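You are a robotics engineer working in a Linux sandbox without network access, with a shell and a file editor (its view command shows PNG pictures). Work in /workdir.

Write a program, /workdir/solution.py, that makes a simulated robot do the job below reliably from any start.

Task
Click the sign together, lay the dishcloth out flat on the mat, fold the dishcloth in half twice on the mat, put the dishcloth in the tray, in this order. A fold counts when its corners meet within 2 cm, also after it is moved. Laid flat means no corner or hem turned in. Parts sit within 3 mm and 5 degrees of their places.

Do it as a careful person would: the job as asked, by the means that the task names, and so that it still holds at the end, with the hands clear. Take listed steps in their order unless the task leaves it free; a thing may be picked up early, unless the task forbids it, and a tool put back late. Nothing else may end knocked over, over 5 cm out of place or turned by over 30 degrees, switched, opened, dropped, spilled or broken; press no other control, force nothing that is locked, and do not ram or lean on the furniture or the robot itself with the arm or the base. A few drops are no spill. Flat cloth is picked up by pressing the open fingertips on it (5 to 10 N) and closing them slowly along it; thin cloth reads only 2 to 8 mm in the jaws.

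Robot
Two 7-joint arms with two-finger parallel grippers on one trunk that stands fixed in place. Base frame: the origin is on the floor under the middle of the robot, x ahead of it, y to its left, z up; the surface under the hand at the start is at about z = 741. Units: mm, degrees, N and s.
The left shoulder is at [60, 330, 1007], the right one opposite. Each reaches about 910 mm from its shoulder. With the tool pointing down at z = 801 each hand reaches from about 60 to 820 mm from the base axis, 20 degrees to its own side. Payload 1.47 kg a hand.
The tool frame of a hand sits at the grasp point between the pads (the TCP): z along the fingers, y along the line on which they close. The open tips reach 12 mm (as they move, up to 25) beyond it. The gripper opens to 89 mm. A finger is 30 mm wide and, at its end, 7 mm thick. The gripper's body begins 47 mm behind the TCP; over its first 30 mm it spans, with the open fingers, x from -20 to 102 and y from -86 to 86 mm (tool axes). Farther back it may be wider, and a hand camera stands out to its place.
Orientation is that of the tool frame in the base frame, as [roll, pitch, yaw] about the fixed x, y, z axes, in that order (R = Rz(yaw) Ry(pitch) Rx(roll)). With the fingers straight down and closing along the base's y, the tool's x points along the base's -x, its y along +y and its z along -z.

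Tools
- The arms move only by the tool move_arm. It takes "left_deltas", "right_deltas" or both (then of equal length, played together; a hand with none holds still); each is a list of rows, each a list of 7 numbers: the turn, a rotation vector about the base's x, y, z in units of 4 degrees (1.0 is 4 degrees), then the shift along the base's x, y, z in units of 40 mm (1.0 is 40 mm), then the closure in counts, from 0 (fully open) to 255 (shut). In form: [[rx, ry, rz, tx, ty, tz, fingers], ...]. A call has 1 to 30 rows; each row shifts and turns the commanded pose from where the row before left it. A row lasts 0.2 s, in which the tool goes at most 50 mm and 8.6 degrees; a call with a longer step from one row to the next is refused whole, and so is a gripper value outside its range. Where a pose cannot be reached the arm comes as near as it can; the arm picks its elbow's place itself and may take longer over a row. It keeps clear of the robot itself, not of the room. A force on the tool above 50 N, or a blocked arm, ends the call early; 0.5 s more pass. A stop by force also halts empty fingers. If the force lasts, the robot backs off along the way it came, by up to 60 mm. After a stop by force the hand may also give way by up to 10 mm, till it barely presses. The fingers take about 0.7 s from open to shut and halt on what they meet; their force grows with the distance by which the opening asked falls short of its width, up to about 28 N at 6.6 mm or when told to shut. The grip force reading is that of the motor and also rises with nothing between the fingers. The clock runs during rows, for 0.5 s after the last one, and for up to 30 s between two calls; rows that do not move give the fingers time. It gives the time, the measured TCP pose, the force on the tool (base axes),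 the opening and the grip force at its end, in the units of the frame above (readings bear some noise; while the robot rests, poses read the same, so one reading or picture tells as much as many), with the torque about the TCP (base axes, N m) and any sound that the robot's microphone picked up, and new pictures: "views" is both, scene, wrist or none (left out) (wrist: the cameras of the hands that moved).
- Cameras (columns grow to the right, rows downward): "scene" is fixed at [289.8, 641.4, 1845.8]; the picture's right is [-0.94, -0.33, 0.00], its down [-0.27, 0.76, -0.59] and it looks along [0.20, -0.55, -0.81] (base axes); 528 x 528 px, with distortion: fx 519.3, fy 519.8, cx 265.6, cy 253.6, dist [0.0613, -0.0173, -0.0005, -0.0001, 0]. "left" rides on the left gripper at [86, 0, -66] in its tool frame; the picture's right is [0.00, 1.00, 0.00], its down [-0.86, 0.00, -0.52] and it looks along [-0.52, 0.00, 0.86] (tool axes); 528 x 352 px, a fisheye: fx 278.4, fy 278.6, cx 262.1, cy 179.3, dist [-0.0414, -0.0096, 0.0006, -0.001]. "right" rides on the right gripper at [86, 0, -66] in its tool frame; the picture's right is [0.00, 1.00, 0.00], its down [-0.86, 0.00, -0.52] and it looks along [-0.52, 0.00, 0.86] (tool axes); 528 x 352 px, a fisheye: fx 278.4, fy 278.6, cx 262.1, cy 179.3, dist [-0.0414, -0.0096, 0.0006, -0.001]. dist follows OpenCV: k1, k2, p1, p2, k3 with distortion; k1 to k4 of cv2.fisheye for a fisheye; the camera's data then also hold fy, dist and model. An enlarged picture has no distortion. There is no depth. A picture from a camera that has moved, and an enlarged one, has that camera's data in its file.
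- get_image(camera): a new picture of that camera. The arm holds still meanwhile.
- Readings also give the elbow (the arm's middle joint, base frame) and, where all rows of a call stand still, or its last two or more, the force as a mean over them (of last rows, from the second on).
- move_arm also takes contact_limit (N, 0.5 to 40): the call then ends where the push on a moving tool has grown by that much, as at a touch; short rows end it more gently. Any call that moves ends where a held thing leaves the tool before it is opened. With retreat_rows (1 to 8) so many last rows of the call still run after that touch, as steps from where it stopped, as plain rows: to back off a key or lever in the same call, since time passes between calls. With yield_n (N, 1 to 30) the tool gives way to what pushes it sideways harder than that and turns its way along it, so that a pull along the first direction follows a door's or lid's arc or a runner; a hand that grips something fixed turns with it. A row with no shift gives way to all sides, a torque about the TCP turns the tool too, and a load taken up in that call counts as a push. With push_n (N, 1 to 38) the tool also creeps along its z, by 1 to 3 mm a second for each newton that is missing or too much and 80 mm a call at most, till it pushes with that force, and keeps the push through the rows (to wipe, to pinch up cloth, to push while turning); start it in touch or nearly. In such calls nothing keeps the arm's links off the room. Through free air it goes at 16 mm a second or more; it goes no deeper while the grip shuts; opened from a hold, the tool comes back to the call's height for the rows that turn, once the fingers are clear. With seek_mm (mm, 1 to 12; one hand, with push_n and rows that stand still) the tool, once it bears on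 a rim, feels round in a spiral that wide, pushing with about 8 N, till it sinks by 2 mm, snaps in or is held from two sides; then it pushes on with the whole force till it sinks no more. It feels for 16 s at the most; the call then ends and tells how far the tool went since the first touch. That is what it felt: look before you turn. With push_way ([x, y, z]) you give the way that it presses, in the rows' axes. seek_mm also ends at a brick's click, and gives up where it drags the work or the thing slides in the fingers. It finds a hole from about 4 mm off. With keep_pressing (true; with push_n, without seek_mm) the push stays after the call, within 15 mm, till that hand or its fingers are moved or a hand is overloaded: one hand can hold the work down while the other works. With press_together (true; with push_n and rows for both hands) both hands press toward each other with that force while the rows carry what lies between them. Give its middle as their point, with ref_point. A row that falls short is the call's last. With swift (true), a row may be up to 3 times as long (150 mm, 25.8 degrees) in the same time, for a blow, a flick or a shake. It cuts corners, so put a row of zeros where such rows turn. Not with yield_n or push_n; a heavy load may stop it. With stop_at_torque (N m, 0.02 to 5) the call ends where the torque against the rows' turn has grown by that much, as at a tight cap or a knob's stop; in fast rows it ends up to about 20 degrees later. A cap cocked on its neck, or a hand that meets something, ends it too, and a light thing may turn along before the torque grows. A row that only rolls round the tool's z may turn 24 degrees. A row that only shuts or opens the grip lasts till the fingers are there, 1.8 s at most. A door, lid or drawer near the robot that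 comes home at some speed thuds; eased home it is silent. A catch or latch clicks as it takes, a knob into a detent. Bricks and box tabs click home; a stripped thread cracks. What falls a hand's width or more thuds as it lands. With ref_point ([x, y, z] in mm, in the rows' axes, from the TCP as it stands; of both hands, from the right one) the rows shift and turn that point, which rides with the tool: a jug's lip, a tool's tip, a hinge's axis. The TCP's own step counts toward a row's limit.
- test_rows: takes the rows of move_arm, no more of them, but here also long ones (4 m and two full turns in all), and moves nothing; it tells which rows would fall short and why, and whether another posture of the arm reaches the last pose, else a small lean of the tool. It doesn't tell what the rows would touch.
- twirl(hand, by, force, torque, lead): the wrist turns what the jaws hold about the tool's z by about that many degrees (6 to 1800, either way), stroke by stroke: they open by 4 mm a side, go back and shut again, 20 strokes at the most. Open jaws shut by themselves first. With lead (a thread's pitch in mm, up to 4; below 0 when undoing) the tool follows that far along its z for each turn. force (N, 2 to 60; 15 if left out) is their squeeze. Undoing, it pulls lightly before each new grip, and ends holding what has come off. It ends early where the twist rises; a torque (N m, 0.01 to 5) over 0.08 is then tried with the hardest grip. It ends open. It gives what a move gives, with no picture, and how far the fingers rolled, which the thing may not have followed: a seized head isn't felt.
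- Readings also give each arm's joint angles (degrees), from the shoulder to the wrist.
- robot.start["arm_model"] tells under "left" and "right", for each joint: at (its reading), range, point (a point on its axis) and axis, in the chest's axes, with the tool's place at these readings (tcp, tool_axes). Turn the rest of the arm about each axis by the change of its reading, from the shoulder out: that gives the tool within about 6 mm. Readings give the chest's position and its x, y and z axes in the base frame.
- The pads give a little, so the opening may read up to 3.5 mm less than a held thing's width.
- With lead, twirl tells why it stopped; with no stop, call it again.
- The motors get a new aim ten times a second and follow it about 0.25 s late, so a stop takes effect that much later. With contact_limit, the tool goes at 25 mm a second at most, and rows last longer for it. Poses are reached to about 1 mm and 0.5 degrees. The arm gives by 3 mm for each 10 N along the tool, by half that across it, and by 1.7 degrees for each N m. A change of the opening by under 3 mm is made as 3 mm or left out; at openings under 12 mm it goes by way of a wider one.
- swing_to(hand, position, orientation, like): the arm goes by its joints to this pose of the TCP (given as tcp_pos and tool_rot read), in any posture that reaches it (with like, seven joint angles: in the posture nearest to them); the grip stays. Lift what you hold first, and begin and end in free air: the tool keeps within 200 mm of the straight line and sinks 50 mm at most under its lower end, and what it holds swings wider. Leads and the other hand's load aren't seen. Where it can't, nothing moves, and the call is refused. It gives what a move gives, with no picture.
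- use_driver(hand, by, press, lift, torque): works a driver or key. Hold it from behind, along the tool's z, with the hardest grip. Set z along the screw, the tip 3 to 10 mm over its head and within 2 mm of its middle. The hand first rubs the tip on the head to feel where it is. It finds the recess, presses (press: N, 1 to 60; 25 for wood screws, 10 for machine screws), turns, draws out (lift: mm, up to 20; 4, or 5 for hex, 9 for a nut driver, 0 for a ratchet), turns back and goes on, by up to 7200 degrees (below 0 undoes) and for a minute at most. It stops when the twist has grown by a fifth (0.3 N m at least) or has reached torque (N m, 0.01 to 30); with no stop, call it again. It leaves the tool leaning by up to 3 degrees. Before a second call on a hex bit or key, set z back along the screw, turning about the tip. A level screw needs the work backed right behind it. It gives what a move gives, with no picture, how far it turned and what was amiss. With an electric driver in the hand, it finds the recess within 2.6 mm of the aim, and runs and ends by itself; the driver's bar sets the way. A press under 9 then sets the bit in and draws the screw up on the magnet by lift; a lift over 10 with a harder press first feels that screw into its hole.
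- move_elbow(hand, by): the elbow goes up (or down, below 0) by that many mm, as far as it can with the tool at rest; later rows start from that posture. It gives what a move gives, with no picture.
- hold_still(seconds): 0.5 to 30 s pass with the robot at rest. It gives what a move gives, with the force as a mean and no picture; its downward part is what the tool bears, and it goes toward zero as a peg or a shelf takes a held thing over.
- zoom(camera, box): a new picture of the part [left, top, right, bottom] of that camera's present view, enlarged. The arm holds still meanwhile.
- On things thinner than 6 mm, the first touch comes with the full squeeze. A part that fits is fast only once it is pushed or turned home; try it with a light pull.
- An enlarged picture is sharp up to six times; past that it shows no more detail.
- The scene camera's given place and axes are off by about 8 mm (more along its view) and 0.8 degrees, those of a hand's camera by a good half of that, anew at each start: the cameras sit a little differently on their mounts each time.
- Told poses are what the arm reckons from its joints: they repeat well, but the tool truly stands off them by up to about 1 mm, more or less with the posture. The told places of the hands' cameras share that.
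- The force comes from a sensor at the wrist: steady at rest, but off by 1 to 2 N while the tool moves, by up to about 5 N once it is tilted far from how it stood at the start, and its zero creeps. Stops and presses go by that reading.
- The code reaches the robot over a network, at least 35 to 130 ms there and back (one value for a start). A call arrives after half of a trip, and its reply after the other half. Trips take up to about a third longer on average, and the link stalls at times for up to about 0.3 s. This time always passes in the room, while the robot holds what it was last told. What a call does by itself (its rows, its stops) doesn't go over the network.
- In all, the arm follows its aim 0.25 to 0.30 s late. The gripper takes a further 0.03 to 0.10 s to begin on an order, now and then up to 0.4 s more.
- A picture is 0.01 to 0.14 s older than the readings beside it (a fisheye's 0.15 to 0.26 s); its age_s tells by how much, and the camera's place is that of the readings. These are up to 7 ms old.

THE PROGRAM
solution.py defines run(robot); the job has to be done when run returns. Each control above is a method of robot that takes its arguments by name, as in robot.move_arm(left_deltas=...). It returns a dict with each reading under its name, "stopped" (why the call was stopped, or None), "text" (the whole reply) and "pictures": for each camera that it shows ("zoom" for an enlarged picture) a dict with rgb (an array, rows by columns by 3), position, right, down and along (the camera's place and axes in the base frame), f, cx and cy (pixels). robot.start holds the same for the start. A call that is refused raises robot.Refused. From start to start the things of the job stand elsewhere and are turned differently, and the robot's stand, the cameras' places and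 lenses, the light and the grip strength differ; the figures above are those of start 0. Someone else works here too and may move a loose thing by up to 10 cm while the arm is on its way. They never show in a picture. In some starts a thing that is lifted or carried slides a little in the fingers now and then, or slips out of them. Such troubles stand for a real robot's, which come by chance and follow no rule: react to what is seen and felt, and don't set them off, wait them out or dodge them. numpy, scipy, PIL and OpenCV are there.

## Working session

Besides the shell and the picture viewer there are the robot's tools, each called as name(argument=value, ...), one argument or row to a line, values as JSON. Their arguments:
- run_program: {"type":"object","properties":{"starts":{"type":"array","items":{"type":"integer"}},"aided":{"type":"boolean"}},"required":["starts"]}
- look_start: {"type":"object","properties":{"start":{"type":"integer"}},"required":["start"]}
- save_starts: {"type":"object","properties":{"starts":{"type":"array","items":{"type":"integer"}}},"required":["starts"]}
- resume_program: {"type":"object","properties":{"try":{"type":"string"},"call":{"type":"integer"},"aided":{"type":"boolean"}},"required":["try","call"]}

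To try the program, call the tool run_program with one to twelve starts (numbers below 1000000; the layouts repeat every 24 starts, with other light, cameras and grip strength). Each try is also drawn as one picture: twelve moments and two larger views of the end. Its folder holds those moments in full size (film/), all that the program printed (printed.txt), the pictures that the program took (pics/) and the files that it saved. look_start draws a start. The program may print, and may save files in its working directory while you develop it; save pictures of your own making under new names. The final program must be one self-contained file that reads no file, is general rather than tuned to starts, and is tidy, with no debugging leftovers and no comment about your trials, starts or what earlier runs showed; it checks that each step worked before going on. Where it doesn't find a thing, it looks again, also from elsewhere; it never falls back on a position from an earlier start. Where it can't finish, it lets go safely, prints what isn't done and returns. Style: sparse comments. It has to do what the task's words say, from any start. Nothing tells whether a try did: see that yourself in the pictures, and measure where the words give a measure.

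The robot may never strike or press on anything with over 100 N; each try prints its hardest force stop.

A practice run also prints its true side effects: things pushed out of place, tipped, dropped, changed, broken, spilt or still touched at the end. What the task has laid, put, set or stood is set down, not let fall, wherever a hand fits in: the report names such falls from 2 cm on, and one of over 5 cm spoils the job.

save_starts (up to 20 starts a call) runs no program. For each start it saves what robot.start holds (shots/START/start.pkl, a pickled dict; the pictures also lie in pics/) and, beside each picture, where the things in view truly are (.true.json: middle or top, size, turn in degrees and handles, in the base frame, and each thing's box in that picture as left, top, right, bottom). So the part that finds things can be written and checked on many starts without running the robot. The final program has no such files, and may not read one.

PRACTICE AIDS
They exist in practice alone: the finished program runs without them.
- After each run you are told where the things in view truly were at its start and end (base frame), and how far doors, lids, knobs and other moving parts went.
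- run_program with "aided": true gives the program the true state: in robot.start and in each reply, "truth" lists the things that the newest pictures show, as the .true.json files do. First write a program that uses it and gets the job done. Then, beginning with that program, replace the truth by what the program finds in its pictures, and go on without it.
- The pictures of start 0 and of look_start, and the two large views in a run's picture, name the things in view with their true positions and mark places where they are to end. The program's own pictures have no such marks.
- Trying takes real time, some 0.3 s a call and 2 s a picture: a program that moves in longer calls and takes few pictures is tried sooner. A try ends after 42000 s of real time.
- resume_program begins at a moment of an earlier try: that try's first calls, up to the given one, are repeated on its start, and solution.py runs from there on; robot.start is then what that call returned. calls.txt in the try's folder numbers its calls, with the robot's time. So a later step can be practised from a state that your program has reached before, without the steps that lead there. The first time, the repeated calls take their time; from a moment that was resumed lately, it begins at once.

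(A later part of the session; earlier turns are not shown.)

View /workdir/tmp/b.png

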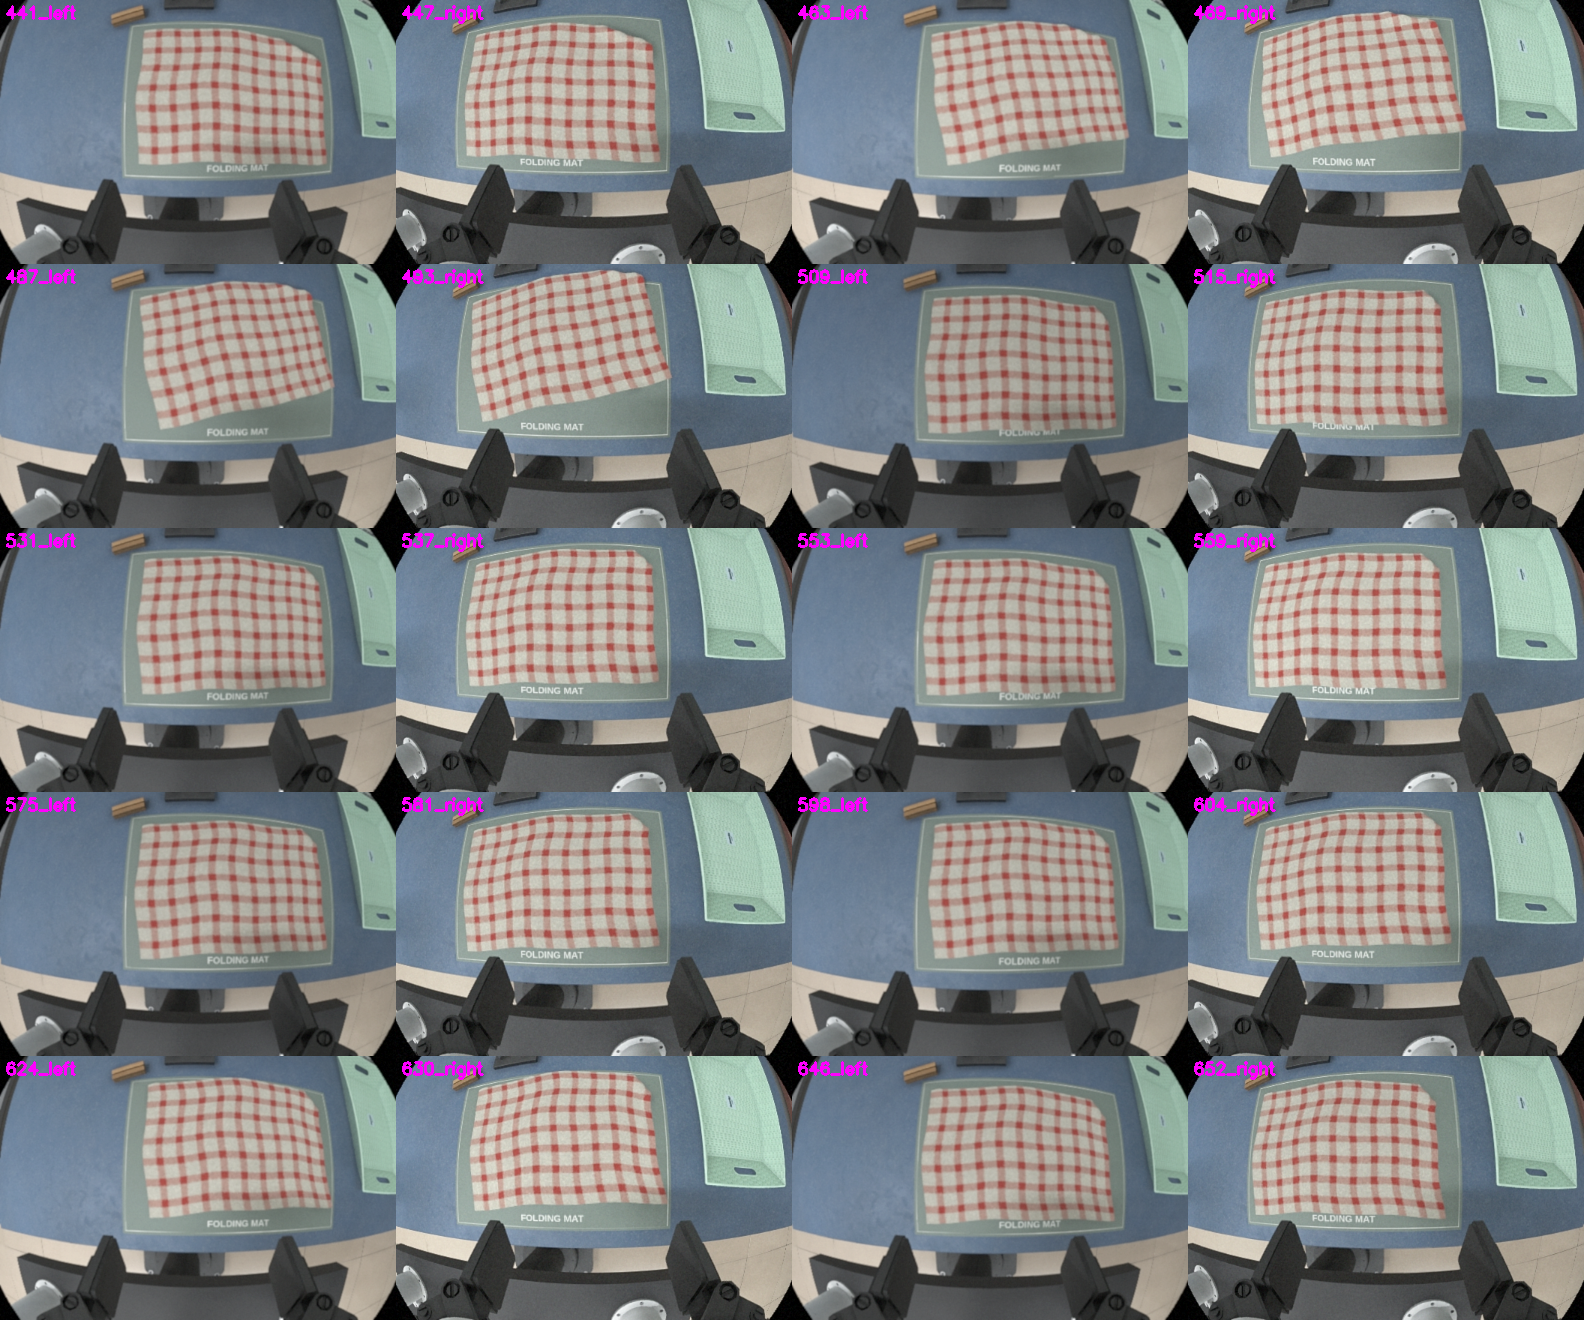

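```bash
cd /workdir; cmp solution.py tmp/final_213.py; wc solution.py; cat src/h_cloth.py
```

```text
  2632  16894 128144 solution.py


# ---------------------------------------------------------------- seeing the cloth

OPEN, HALF, QUARTER = (400, 282), (400, 141), (200, 141)
CORNERS = np.array([(-1, -1), (1, -1), (1, 1), (-1, 1)])


class Cloth:
    """The cloth's outline as a rectangle of the given size; x runs along it, to the left or away from the robot."""

    def __init__(self, chart, size):
        fabric, ground = chart.layer("cloth", MAT + 1), sum(chart.layer(shade, MAT + 1) for shade in ("mat", "table", "tray"))
        ground = np.minimum(ground, 1)
        mask = largest(grown(grown(grown(fabric > 0.5, 3), -8), 5))
        self.size, self.spots = np.array(size, float), np.c_[chart.grid[mask], np.full(mask.sum(), MAT)]
        self.match, self.p, self.yaw = chart.slab(np.float32(mask) - ground, size, range(-44, 136, 4))
        fall = np.dstack(np.gradient(cv2.GaussianBlur(np.float32(mask), (0, 0), 1.5)))
        rim = mask & ~grown(mask, -CELL) & grown(ground > 0.5, 8)
        self.rim = (chart.grid[rim] - unit(fall[rim] + 1e-9) * CELL / 2 - self.p[:2]) @ self.R[:2, :2]
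        self.corners = np.array([self.point(self.corner(signs)) for signs in CORNERS])

    R = property(lambda self: turn(Z, self.yaw))
    area = property(lambda self: len(self.spots) * CELL ** 2)
    widths = property(lambda self: norm(self.corners[[0, 1]] - self.corners[[3, 2]]))

    @property
    def warp(self):
        """How far the worst corner lies from that of a true rectangle."""
        ideal, seen = (CORNERS * self.size / 2) @ (1, 1j), (self.corners - self.corners.mean(0)) @ (1, 1j, 0)
        return np.abs(seen - ideal * np.exp(1j * np.angle(np.vdot(ideal, seen)))).max()

    def is_neat(self, match=0.88):
        return self.match > match and 0.9 < self.area / self.size.prod() < 1.15

    def point(self, local):
        return at(self.p + self.R[:, :2] @ local, MAT)

    def edge(self, axis, sign, place, reach=40):
        """Where the outline crosses this axis on this side, at a place along the other axis."""
        across, along = self.rim[:, axis], self.rim[:, 1 - axis]
        near = ((np.abs(across - sign * self.size[axis] / 2) < 25) & (np.abs(along - place) < reach)
                & (np.abs(along) < self.size[1 - axis] / 2 - 14))
        if near.sum() < 8:
            return sign * self.size[axis] / 2
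        return least_squares(lambda v: v[0] + v[1] * (along[near] - place) - across[near],
                             (np.median(across[near]), 0), loss="soft_l1").x[0]

    def end(self, sign):
        """The middle of one end of the folded cloth, reckoned from the crease."""
        across = self.edge(1, 1, sign * (self.size[0] / 2 - 35)) - CFG['a']
        return self.point((self.edge(0, sign, across, 25), across))

    def corner(self, signs):
        return np.array([self.edge(axis, signs[axis], signs[1 - axis] * self.size[1 - axis] / 2, 90) for axis in (0, 1)])

    def trace_corners(self, yaw):
        """Takes the outline's own tips for those corners that a rectangle at about this angle misses."""
        tips = self.spots[(self.spots @ turn(Z, yaw)[:, :2] @ CORNERS.T).argmax(0)]
        self.corners = np.where(norm(self.corners - tips)[:, None] < 16, self.corners, tips)

    def twist(self, i, yaw):
        """How far a corner points away from where it would in a flat cloth at this angle; nothing if that is little."""
        around = self.spots[norm(self.spots - self.corners[i]) < 90]
        twist = wrap(bearing(self.corners[i] - around.mean(0)) - bearing(CORNERS[i]) - yaw)
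        return twist * (abs(twist) > 12)


def look_down(hand, place):
    """A list with a wide picture of this place from above; it is empty if the hand cannot get there."""
    spots = hand.eye.vantages(place, (0, hand.outward(place)), (31, 40, 50), (400,), 12)
    hand.grip(89)
    for spot in sorted(spots, key=lambda spot: spot[3] + 10 * spot[1][2, 2] + 4 * abs(spot[1][1, 0]))[:2]:
        with contextlib.suppress(Failed):
            hand.go(*spot[:3])
            return [hand.eye.wide()]
    return []


def bare_chart(rig, views, rightmost=-np.inf):
    if not views:
        raise Failed("no camera can be brought over the cloth")
    chart = Chart(views, np.maximum(rig.low - 12, (-np.inf, rightmost)), rig.high)
    mask_known(rig, chart)
    return chart


def see_cloth(rig, centre, size):
    """Measures the cloth in a picture by each hand."""
    views = []
    for hand in rig.hands:
        hand.other.park()
        views += look_down(hand, centre + Y * hand.sign * size[0] / 5)
    return Cloth(bare_chart(rig, views), size)


# ---------------------------------------------------------------- laying the cloth out

Stance = collections.namedtuple("Stance", "cost hand track posture bodies")


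def lead(R):
    """The way back from a touch: straight up, or along the tool if that leans far."""
    return np.where(R[..., 2:, 2] < -0.9, Z, -R[..., 2])


def stances(hand, tracks, opening, drawbacks=0, marks=7, ignore=(), least=4):
    """Those tracks of poses that the arm can follow, the easiest first."""
    marks = np.linspace(0, len(tracks[0]) - 1, marks).astype(int)
    p, R = (np.array([[track[i][k] for track in tracks] for i in marks]) for k in (0, 1))
    first, worst = hand.chain.postures(p[0] + lead(R[0]) * 60, R[0])
    q, bodies = first, []
    for pose in zip(p, R):
        q, strain = hand.chain.solve(*pose, q, relax=6)
        worst = np.maximum(worst, strain)
        bodies.append(hand.body(q, opening))
    bodies = np.stack(bodies, 1)
    gap = hand.rig.clearance(np.concatenate([hand.body(first, opening)[:, None], bodies], 1), ignore, floor=False).min(1)
    cost = worst + np.maximum(0, 25 - gap) / 3 + drawbacks
    return [Stance(cost[i], hand, tracks[i], first[i], bodies[i]) for i in cost.argsort() if worst[i] < 15 and gap[i] > least]


def easiest(choices):
    if not choices:
        raise Failed("the hand cannot reach the cloth")
    return min(choices, key=lambda stance: stance.cost)


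def best_pair(lefts, rights, apart=45):
    """The easiest two stances in which the arms keep apart."""
    for pair in sorted(itertools.product(lefts, rights), key=lambda pair: pair[0].cost + pair[1].cost)[:1500]:
        a, b = (stance.bodies[:, stance.bodies[0, :, 3] > 10] for stance in pair)
        if (norm(a[:, :, None, :3] - b[:, None, :, :3]) - a[:, :, None, 3] - b[:, None, :, 3]).min() > apart:
            return pair
    raise Failed("the hands cannot reach the cloth")


def together(hands, tracks, **options):
    """Plays the tracks to their ends; cloth that merely brushes past open fingers is no reason to stop."""
    rig = hands[0].rig
    while tracks[0]:
        stopped = rig.play(dict(zip(hands, tracks)), **options)
        if stopped and ("left the tool" not in stopped or all(track[0][2] is None and hand.opening == 0
                                                              for hand, track in zip(hands, tracks))):
            raise Failed(stopped)
        tracks = [track[max(1, rig.rows_played - 2 * bool(stopped)):] for track in tracks]


def approach(chosen, opening):
    """Brings the hands to just above the beginnings of their tracks."""
    hands = [stance.hand for stance in chosen]
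    order = sorted(chosen, key=lambda stance: stance.hand.sign * stance.track[0][0][1])
    order[0].hand.other.park()
    for stance in order:
        p, R = stance.track[0]
        stance.hand.grip(opening)
        stance.hand.go(p + lead(R) * 60, R, stance.posture)
    together(hands, [[(stance.track[0][0] + lead(stance.track[0][1]) * back, None, None) for back in (40, 22, 10, 5, 5)] for stance in chosen])
    return hands


def rise(hands, way=Z):
    together(hands, [[(hand.aim_p + way * back, None, None) for back in (8, 20, 40, 65, 90)] for hand in hands])


def pressings(hand, way, places):
    """Stances for pressing on one of these places of the cloth (along, across, drawback) as it goes its way."""
    tracks, drawbacks = [], []
    for (along, across, drawback), spin, tilt in itertools.product(places, range(0, 360, 45), (0, 22)):
        tips = [at(pose, MAT) + turn(Z, pose[2]) @ (along, across, 0) for pose in way]
        tools = [tool(pose[2] + spin, tilt) for pose in way]
        if min(p[0] for p in tips) > hand.rig.low[0] + 36:
            tracks.append([(p - R[:, 2] * tip(45) + Z * 15 * sin(tilt), R) for p, R in zip(tips, tools)])
            drawbacks.append(drawback + tilt / 3)
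    return stances(hand, tracks, 45, np.array(drawbacks)) if tracks else []


def slide(chosen, opening=45):
    """Draws what lies under the fingertips along."""
    hands = approach(chosen, opening)
    press = dict(push_n=6, push_way=DOWN)
    together(hands, [[(None, None, None)] * 5 for _ in hands], **press)
    together(hands, [[(at(p, stance.hand.aim_p[2]), R, None) for p, R in stance.track] for stance in chosen], **press)
    rise(hands, lead(hands[0].aim_R))


def uncover(rig):
    """Draws the cloth back from the parts, as far as it can hang over the table's edge without sliding off."""
    if rig.uncovered:
        return
    cloth = see_cloth(rig, rig.mat[0] + Y * 350, OPEN)
    report(rig, cloth, 'cover')  #dbg
    far = (cloth.corners[1] + cloth.corners[2]) / 2
    pull = min(85, far[0] - rig.low[0] - 250)
    if pull > 20 and abs(cloth.yaw) < 40:
        way = np.linspace(at(cloth.p, cloth.yaw), at(cloth.p - X * pull, cloth.yaw), 8)
        choices = []
        for hand in rig.hands:
            sides = hand.sign * np.array([105, 75, 45])
            alongs = (rig.low[0] + 42 + pull - cloth.p[0] + sides * sin(cloth.yaw)) / cos(cloth.yaw)
            choices.append(pressings(hand, way, list(zip(alongs, sides, (0, 2, 5)))))
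        slide(best_pair(*choices))
    rig.uncovered = True
    for part in rig.parts:
        part.confirmed &= norm(part.p - far) > 220


def draw_up(rig, cloth):
    """Draws a cloth that hangs far over the edge onto the table, as far as there is room; tells whether it did."""
    hem = np.linspace(cloth.point((200, -141)), cloth.point((200, 141)), 20)
    pulls = np.arange(0, 150, 5)
    hems = hem + pulls[:, None, None] * cloth.R[:, 0]
    room = (pulls * np.cumprod(rig.clearance(np.insert(hems, 3, 15, axis=2), floor=False) > 0)).max()
    pull = min(room, rig.mat[0][0] + 150 - hem[0, 0])
    dbg('draw up', room, round(pull))  #dbg
    if pull < 25 or abs(cloth.yaw) > 40:
        return False
    way = np.linspace(at(cloth.p, cloth.yaw), at(cloth.p + cloth.R[:, 0] * pull, cloth.yaw), 10)
    places = np.array([(164, 105, 0), (164, 70, 2), (135, 105, 4), (135, 70, 6)])
    try:
        pair = best_pair(*(pressings(hand, way, places * (1, hand.sign, 1)) for hand in rig.hands))
    except Failed:
        return False
    slide(pair)
    return True


def way_round(cloth, centre, yaw):
    """Poses (x, y, yaw) that swing the cloth round its far corner, which first draws back from what stands behind."""
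    corner = np.array([200, -141, 0])
    start, end = cloth.p + cloth.R @ corner, centre + turn(Z, yaw) @ corner
    way = []
    for t in np.linspace(0, 1, 2 + int((7 * abs(yaw - cloth.yaw) + norm(end - start)) / 18)):
        shares = (min(1, 2.5 * t), t * t, 0) if start[0] > end[0] else (min(1, 2.5 * t), t, 0)
        now = cloth.yaw + (yaw - cloth.yaw) * t
        way.append(at(start + (end - start) * shares - turn(Z, now) @ corner, now))
    return way


def swing_round(rig, cloth, centre, yaw):
    way = way_round(cloth, centre, yaw)
    pair = best_pair(pressings(rig.left, way, [(160, -105, 0), (125, -105, 3), (160, -60, 3), (165, -10, 6)]),
                     pressings(rig.right, way, [(along, -105, along / 15 + 11) for along in range(-135, 70, 20)]))
    dbg('slide', [(float(s.cost.round(1)), fmt((s.track[0][0] - cloth.p) @ cloth.R)) for s in pair])  #dbg
    slide(pair)


def draw_corners(rig, cloth, pairs, shifts, yaw):
    """Shifts two corners at once, each under one hand; the first pair that the hands can reach is taken."""
    ways = []
    for i, (corner, shift) in enumerate(zip(cloth.corners, shifts)):
        now = yaw + cloth.twist(i, yaw)
        begin, end = corner - turn(Z, now)[:, :2] @ CORNERS[i] * 36, corner + turn(Z, yaw)[:, :2] @ (shift - CORNERS[i] * 36)
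        ways.append(np.linspace(at(begin, now), at(end, yaw), max(8, int(norm(shifts).max() / 12))))
    for pair in pairs:
        with contextlib.suppress(Failed):
            chosen = best_pair(*(pressings(hand, ways[i], [(0, 0, 0)]) for hand, i in zip(rig.hands, pair)))
            dbg('draw', pair, fmt(shifts), 'twist', [round(cloth.twist(i, yaw)) for i in range(4)], [float(s.cost.round(1)) for s in chosen])  #dbg
            break
    else:
        raise Failed("the hands cannot reach the cloth's corners")
    slide(chosen)


def square_up(rig, cloth, centre, yaw):
    """Draws the two corners of one long edge to their places, which pulls the rest straight."""
    misses = CORNERS * OPEN / 2 - ((cloth.corners - centre) @ turn(Z, yaw))[:, :2]
    pairs = sorted(((1, 0), (2, 3)), key=lambda pair: -sum(norm(misses[i]) + misses[i, 1] * CORNERS[i, 1] for i in pair))
    draw_corners(rig, cloth, pairs, misses + CORNERS * (2, 0), yaw)


def widen(rig, cloth, yaw):
    """Pulls the narrower end taut, which draws a pleat out."""
    pairs = ((0, 3), (3, 0)) if cloth.widths[0] < cloth.widths[1] else ((1, 2), (2, 1))
    draw_corners(rig, cloth, pairs, CORNERS * (0, (OPEN[1] - cloth.widths.min()) / 2 + 10), yaw)


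def lay_out(rig, place):
    centre, yaw = rig.mat
    hem = centre + np.linspace((-141, -200, 10), (141, -200, 10), 9)
    goal = centre + Y * np.clip(35 - rig.tray.distance(hem).min(), 0, 14)
    cloth = see_cloth(rig, place, OPEN)
    report(rig, cloth, 'open')  #dbg
    if draw_up(rig, cloth):
        cloth = see_cloth(rig, place, OPEN)
        report(rig, cloth, 'open')  #dbg
    for step, warp in enumerate((6, 6, 6, 6, 7, 7, 8, 10, 12, 14)):
        if norm(cloth.spots.mean(0) - goal) > 150 or cloth.is_neat() and abs(cloth.yaw - yaw - 90) > 20:
            swing_round(rig, cloth, goal, yaw + 90)
        else:
            cloth.trace_corners(yaw + 90)
            report(rig, cloth, 'open')  #dbg
            if (np.abs((cloth.corners - centre) @ turn(Z, yaw))[:, :2] < (160, 226)).all() and cloth.warp < warp:
                return cloth
            if step % 2 == 0 and cloth.widths.min() < 270 and cloth.warp < 30:
                widen(rig, cloth, yaw + 90)
            else:
                square_up(rig, cloth, goal, yaw + 90)
        cloth = see_cloth(rig, centre, OPEN)
    raise Hopeless("the cloth could not be laid out on the mat")
```

View /workdir/tmp/a.png

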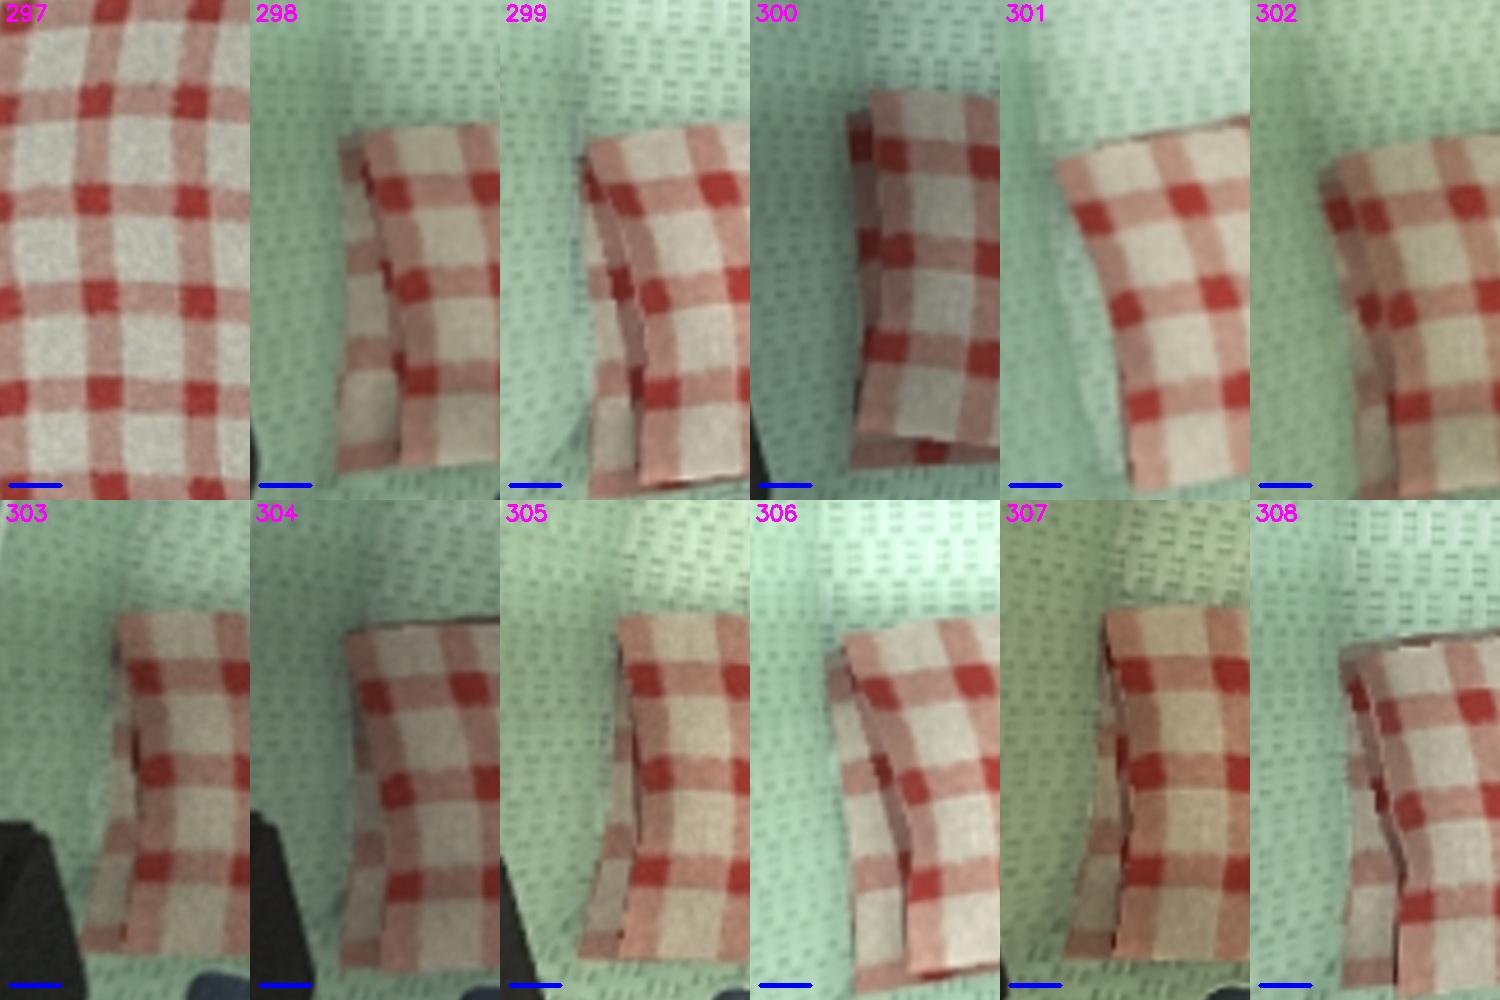

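```bash
cd /workdir; cat src/i_fold.py; cat tmp/rect.py; cat dev/cfgs.txt | tail -20
```

```text
# ---------------------------------------------------------------- folding

END_BITE = 44


def ease(n):
    return (1 - cos(180 * ramp(n))) / 2


def strip_place(rig):
    """Place and direction for the first fold: in easy reach, pointing at the tray, and so far from it that a hand gets at its end."""
    first = rig.mat[0] + X * np.clip(530 - rig.mat[0][0], -30, 30)
    yaw = np.clip(bearing(first - X * 22 - tray_goal(rig.tray, first)), 78, 102)
    places = first + np.outer(range(-10, 91, 5), Y)
    shapes = rig.right.shape(places - heading(yaw) * 188 + Z * tip(52), np.tile(tool(yaw - 90), (len(places), 1, 1)), 52)
    return places[np.minimum(rig.clearance(shapes, floor=False), 12).argmax()], yaw


def tray_goal(tray, p):
    """The point on the tray's long axis, near its middle, that is best reached from p."""
    return tray.centre + tray.R[:, 0] * np.clip((p - tray.centre) @ tray.R[:, 0], -65, 65)


def fold_track(p, R, middle, goal, way, twist, hang=151):
    """Lifts the cloth till it hangs and lays it down, dragging the hem at first so that it trails."""
    lay = polyline([(-hang - 30, hang), (-hang - 15, hang - 20), (60 - hang, hang - 50), (-3, 11), (-2, 10)], 16)
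    top = goal - way * (hang + 30)
    centres = ([(middle + Z * hang * t, 0) for t in (0, *ramp(12))]
               + [(middle + (top - middle) * t + Z * hang, t) for t in (*ease(14), 1, 1, 1)]
               + [(goal + way * d + Z * z, 1) for d, z in (*lay, (0, 7))])
    return [(centre + turn(Z, twist * t) @ (p - middle), turn(Z, twist * t) @ R) for centre, t in centres]


def bear_on(hands, push):
    """Presses the open fingertips down and rolls each tool till both its fingers bear alike."""
    idle = [(hand.force, hand.torque) for hand in hands]
    tools = [hand.aim_R for hand in hands]
    for rows in (8, 5, 5, 5, 5):
        together(hands, [[(None, R, None)] * rows for R in tools], push_n=push, push_way=DOWN)
        axes, levers = [np.cross(R[:, 1], Z) for R in tools], []
        for hand, (force, torque), axis in zip(hands, idle, axes):
            load = hand.force - force
            levers.append((1000 * (hand.torque - torque) @ axis - tip(hand.opening) * load @ hand.R[:, 1]) / max(load[2], 3))
        dbg2('level', np.round(levers))  #dbg
        if np.abs(levers).max() < 4:
            break
        tools = [turn(axis, np.clip(lever, -35, 35) * push / 260) @ R for axis, lever, R in zip(axes, levers, tools)]


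def pinch(hands, opening):
    together(hands, [[(None, None, None)] * 3] * len(hands))
    bear_on(hands, 8)
    closing = [(None, None, opening * (1 - t)) for t in ramp(10)] + [(None, None, 0)] * 2
    together(hands, [closing] * len(hands), push_n=8, push_way=DOWN)
    dbg2('pinch', [float(hand.width) for hand in hands])  #dbg
    if min(hand.width for hand in hands) < 1.2:
        together(hands, [[(hand.aim_p + Z * 6, None, w) for w in (20, 40, 50, 50)] for hand in hands])
        rise(hands)
        raise Failed("the cloth was not pinched")


def fold_lengthwise(rig, cloth, place, yaw):
    """Pinches both ends of the middle line, lifts the cloth till it hangs double and lays it down toward the robot."""
    ends = (cloth.corners[1] + cloth.corners[2]) / 2, (cloth.corners[0] + cloth.corners[3]) / 2
    middle, along = (ends[0] + ends[1]) / 2, unit(ends[0] - ends[1])
    way, choices = heading(yaw + 90), []
    for hand, end in zip(rig.hands, ends):
        p = end - along * hand.sign * 22 + Z * tip(50)
        tracks = [fold_track(p, tool(bearing(along) + spin), middle, place + way * 70, way, yaw - bearing(along)) for spin in (0, 180)]
        choices.append(stances(hand, tracks, 50, marks=12))
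    pair = best_pair(*choices)
    hands = approach(pair, 50)
    pinch(hands, 50)
    together(hands, [[(p, R, None) for p, R in stance.track[1:]] for stance in pair])
    dbg2('held', [float(h.width) for h in hands])  #dbg
    together(hands, [[(hand.aim_p + way * w / 2, None, w) for w in (10, 20, 30, 40, 50, 50)] for hand in hands])
    rise(hands)


def scoop(stance, outward, bite, thickness):
    """Takes all layers at an edge: one finger holds them down while the other, bearing on the mat, sweeps them up."""
    hand, opening, R, axis = stance.hand, bite + 8, stance.track[0][1], np.cross(outward, Z)
    roll, push = np.degrees(thickness / (opening + 7)), 11
    approach([stance], opening)
    hand.play(hand.line(R=turn(axis, -roll) @ R) + [(None, None, None)] * 3)
    force, torque = hand.force, hand.torque
    for _ in range(5):
        together([hand], [[(None, turn(axis, -roll) @ R, None)] * 6], push_n=push)
        load = hand.force - force
        miss = 0.08 * (opening + 7) - (1000 * (hand.torque - torque) @ axis - tip(opening) * load @ outward) / max(load[2], 3)
        dbg2('miss %.1f roll %.2f' % (miss, roll), hand.p, load)  #dbg
        if abs(miss) < 4:
            break
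        roll += np.clip(miss, -20, 20) * push / 220
    start = hand.aim_p
    sweep = [(start - outward * opening / 2 * t, turn(axis, -roll - 2.2 * t) @ R, opening * (1 - t)) for t in ramp(10)]
    together([hand], [sweep + [(None, None, 0)] * 6], push_n=push)
    low = hand.aim_p
    w = float(hand.width)  #dbg
    together([hand], [hand.line(low + Z * 30 - outward * 3, R, step=8) + [(None, None, None)] * 2])
    dbg('scoop', w, float(hand.width))  #dbg
    if not 2.65 < hand.width < 20:
        together([hand], [hand.line(low + Z * 10, step=8) + [(low + Z * 10 + outward * w / 2, None, w) for w in range(14, 85, 14)]])
        rise([hand])
        raise Failed("not all layers of the cloth were taken")


def flip_track(p, R, along, goal, pull):
    """Draws the scooped end back and carries it over; there one finger stays put while the end unrolls, then brushes over it."""
    lifted = p + along * (END_BITE / 2 + 7) + Z * 30
    begin = lifted - along * (pull + min(21, 3 * pull))
    end = goal - along * (END_BITE + CFG['d1']) + Z * (16 + tip(0))
    drag = [lifted + (begin - lifted) * t for t in ease(8)]
    arc = [begin + (end - begin) * s + Z * 120 * sin(180 * t) for s, t in zip(ease(28), ramp(28))]
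    release = [end + along * w / 2 for w in (12, 20, 30, 40, 50, 60, 70, 70)]
    brush = [end + along * (35 + d) - Z * z for d, z in polyline([(0, 0), (10, 9), (42, 9), (54, 0)], 9)]
    return [(q, R) for q in (p, *drag, *arc, *release, *brush)]


def far_end(hand, place):
    """The strip's left end, which the camera of the lifting hand sees near the given place."""
    stub = Cloth(bare_chart(hand.rig, [hand.eye.wide()], place[1] - 110), (110, 141))
    dbg('far', hand.side, round(float(stub.match), 2), stub.yaw, fmt(stub.end(1) - place))  #dbg
    return stub.end(1) if stub.match > 0.6 and norm(stub.end(1) - place) < 30 else place


def fold_across(rig, strip):
    """Scoops up the right end, draws the strip onto the mat and turns that end over onto the other; returns where the cloth then lies."""
    along, across, end = strip.R[:, 0], strip.R[:, 1], strip.end(1)
    p = strip.end(-1) + along * (END_BITE / 2 - 4) + Z * (tip(END_BITE + 8) + 2)
    for pull in np.clip((end - rig.mat[0]) @ along - 193, 0, 70) * np.array([1, 0.85, 0.7, 0.4, 0]):
        tracks = [flip_track(p, tool(bearing(along) + spin), along, end - along * pull, pull) for spin in (90, -90)]
        choices = [stance for hand in rig.hands for stance in stances(hand, tracks, END_BITE + 8, marks=16)]
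        if choices:
            break
    stance = easiest(choices)
    hand, end = stance.hand, end - along * pull
    scoop(stance, -along, END_BITE, 2.2)
    overrun = np.interp(hand.width, (4.3, 5, 6.2, 8, 9), (9, 4, 0, 0, 8))  # a thin pleat or a bunched end unrolls farther
    together([hand], [[(p, R, None) for p, R in stance.track[1:23]]])
    QUIETLY(laid, rig, 'top %.0f' % pull, np.cross(Z, along), along)  #dbg
    shift = along * ((far_end(hand, end) - end) @ along - overrun) + across * (0.14 * pull - 5)
    openings = [None] * 14 + [12, 20, 30, 40, 50, 60] + [70] * 20
    rows = [(p + shift * min(1, i / 8), R, w) for i, ((p, R), w) in enumerate(zip(stance.track[23:], openings))]
    for phase in (rows[:14], rows[14:22], rows[22:]):
        together([hand], [phase])
        QUIETLY(laid, rig, {id(rows[0]): 'down', id(rows[14]): 'open'}.get(id(phase[0]), 'brushed'), np.cross(Z, along), along)  #dbg
    rise([hand])
    return end + shift - along * 100


def spine(quarter):
    """The middle of the second crease, in the cloth's frame."""
    return np.array([quarter.edge(0, -1, -3, 25), -3])


def pat(rig, quarter, local, push):
    """Presses the shut fingertips on a place of the folded cloth, which flattens its bends there."""
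    p = quarter.point(local) + Z * (tip(0) + 22)
    tracks = [[(p - Z * down, tool(quarter.yaw + spin)) for down in (0, 18)] for spin in (90, -90)]
    hands = approach([easiest([stance for hand in rig.hands for stance in stances(hand, tracks, 0, marks=2)])], 0)
    together(hands, [hands[0].line(p - Z * 12, step=3)])
    together(hands, [[(None, None, None)] * 12], push_n=push, push_way=DOWN)
    rise(hands)


def tighten(rig, quarter):
    """Strokes the top layer lightly toward the open end, which takes up the slack that a poor grip leaves at the spine."""
    opening = 70
    way = [quarter.point((20 + 30 * t, -12)) + Z * (tip(opening) + 4.5 + 6 * t) for t in (0, *ramp(10))]
    tracks = [[(p + Z * 4, tool(quarter.yaw + spin)) for p in way] for spin in (0, 180)]
    hands = approach([easiest([stance for hand in rig.hands for stance in stances(hand, tracks, opening, marks=2)])], opening)
    together(hands, [hands[0].line(way[0], step=3) + [(p, None, None) for p in (way[0], *way)]])
    rise(hands)


def smooth(rig, quarter):
    """Flattens the corners, which the grip has left bent, and the spine, where the next grip goes."""
    pat(rig, quarter, quarter.corner((1, -1)) + (-14, 14), 6)
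    pat(rig, quarter, spine(quarter) + (7, 0), 8)


# ---------------------------------------------------------------- putting the cloth away

def see_tray(rig):
    """Places the tray afresh and returns a chart of it."""
    rig.left.park()
    tray = rig.tray
    views = [view for d in (-70, 70) for view in look_down(rig.right, at(tray.centre, TABLE) + tray.R[:, 0] * d)]
    views = views or look_down(rig.right, at(tray.centre, TABLE) + (-60, 90, 0))
    if not views:
        raise Failed("no camera can be brought over the tray")
    find_tray(rig, Chart(views))
    return Chart(views, rig.tray.centre - (210, 130, 0), rig.tray.centre + (210, 130, 0))


def ways_over(tray, p, outward):
    """Tracks that draw the cloth by its spine over the tray's rim and lay it on the floor behind.

    On the way the fingers point ahead, which leaves the top layer slack, so that the rim does not shift it,
    and they are turned a little, which keeps that layer from swinging out over the open side.
    """
    across = tray.R[:, 1]
    goal = tray_goal(tray, p)
    ahead, length = unit(at(goal - p, 0)), norm(at(goal - p, 0))
    rim = length - 137 / abs(ahead @ across)
    way = polyline([(0, 30), (max(5, rim - 130), 35), (max(10, rim - 50), 105), (rim + 130, 105), (length + 75, 40), (length + 72, 24)], 12)
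    for spin, lean in itertools.product((90, -90), (36, 28, 20, 12)):
        R, axis, twist = tool(bearing(outward) + spin), np.cross(Z, ahead), wrap(bearing(ahead) - bearing(outward)) + 8
        track = []
        leans = np.r_[-22 * np.minimum(1, np.arange(1, len(way) - 1) / 7), (lean + 22) * ramp(14) - 22]
        for i, ((s, z), leaning) in enumerate(zip([*way, *way[-1:].repeat(12, 0)], leans)):
            now = turn(axis, leaning) @ turn(Z, twist * min(1, (i + 1) / 10)) @ R
            track.append((at(p, MAT) + ahead * s + Z * z - now[:, 2] * tip(0), now))
        parted = track[-1][0] + turn(axis, lean) @ -ahead * 14
        leaving = [(parted + ahead * 35 * t + Z * 60 * t * t, now) for t in ramp(8)]
        yield [(p, R), *track, *leaving], (45 - lean) / 3


def put_away(rig, quarter, bite):
    """Scoops up the spine, which lies toward the tray, and draws the cloth in."""
    hand, outward = rig.right, -quarter.R[:, 0]
    p = quarter.point(spine(quarter)) - outward * (bite / 2 - 4) + Z * (tip(bite + 8) + 2)
    tracks, drawbacks = zip(*ways_over(rig.tray, p - outward * (bite / 2 + 7) + Z * 30, outward))
    stance = easiest(stances(hand, [[(p, track[0][1]), *track] for track in tracks], 34, np.array(drawbacks), 24))
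    dbg2('way', stance.cost.round(1), stance.track[-1][1][:, 2], 'heading %.0f' % bearing(stance.track[-9][0] - p))  #dbg
    scoop(stance, outward, bite, 3.4)
    rows = [(p, R, None) for p, R in stance.track[2:]]
    laid(rig, 's', np.cross(outward, Z), -outward)  #dbg
    together([hand], [rows[:-8]])
    QUIETLY(laid, rig, 'c', np.cross(outward, Z), -outward)  #dbg
    up = hand.aim_R[:, 1] * np.sign(hand.aim_R[2, 1])
    together([hand], [[(hand.aim_p + up * (w - 6) / 2, None, w) for w in (14, 22, 34, 34)] + rows[-8:]])
    rise([hand])
    hand.move(at(rig.tray.centre, 960), tool(bearing(hand.aim_R[:, 0])))
from lib import *
import sys
run=sys.argv[1]; ims=[]
for d in sorted(glob.glob('/workdir/runs/%s_start*'%run)):
    fs=sorted(glob.glob(d+'/pics/*right.png'))[-2:]
    best=None
    for f in fs:
        v=picview(f,np.zeros(6)); c=shades(v); m=largest(cv2.morphologyEx(np.uint8(c[...,0]>0.3),cv2.MORPH_CLOSE,np.ones((25,25)))&(np.abs(np.indices(v.size).T[...,0]-264)<130)&(np.indices(v.size).T[...,1]<250))
        px=np.argwhere(m)[:,::-1].mean(0); s=norm(px-v.middle)
        if best is None or s<best[0]: best=s,v,v.onto(np.argwhere(m)[:,::-1],752)
    _,v,P=best; c=P.mean(0); S=2.5
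    xs,ys=np.meshgrid(c[0]+100-np.arange(200*S)/S,c[1]+135-np.arange(100*S)/S,indexing='ij')
    im=cv2.remap(v.rgb,np.float32(v.project(np.dstack([xs,ys,xs*0+755]))),None,cv2.INTER_CUBIC).clip(0,255).astype(np.uint8).copy()
    cv2.line(im,(10,485),(10+int(20*S),485),(0,0,255),3); cv2.putText(im,d[-3:],(5,20),0,.7,(255,0,255),2); ims.append(im)
save('a.png',ims,6,1500)
* ct=10,d1=10,sn=((10,-12),(34,-12),4.2,7.2,70)
```

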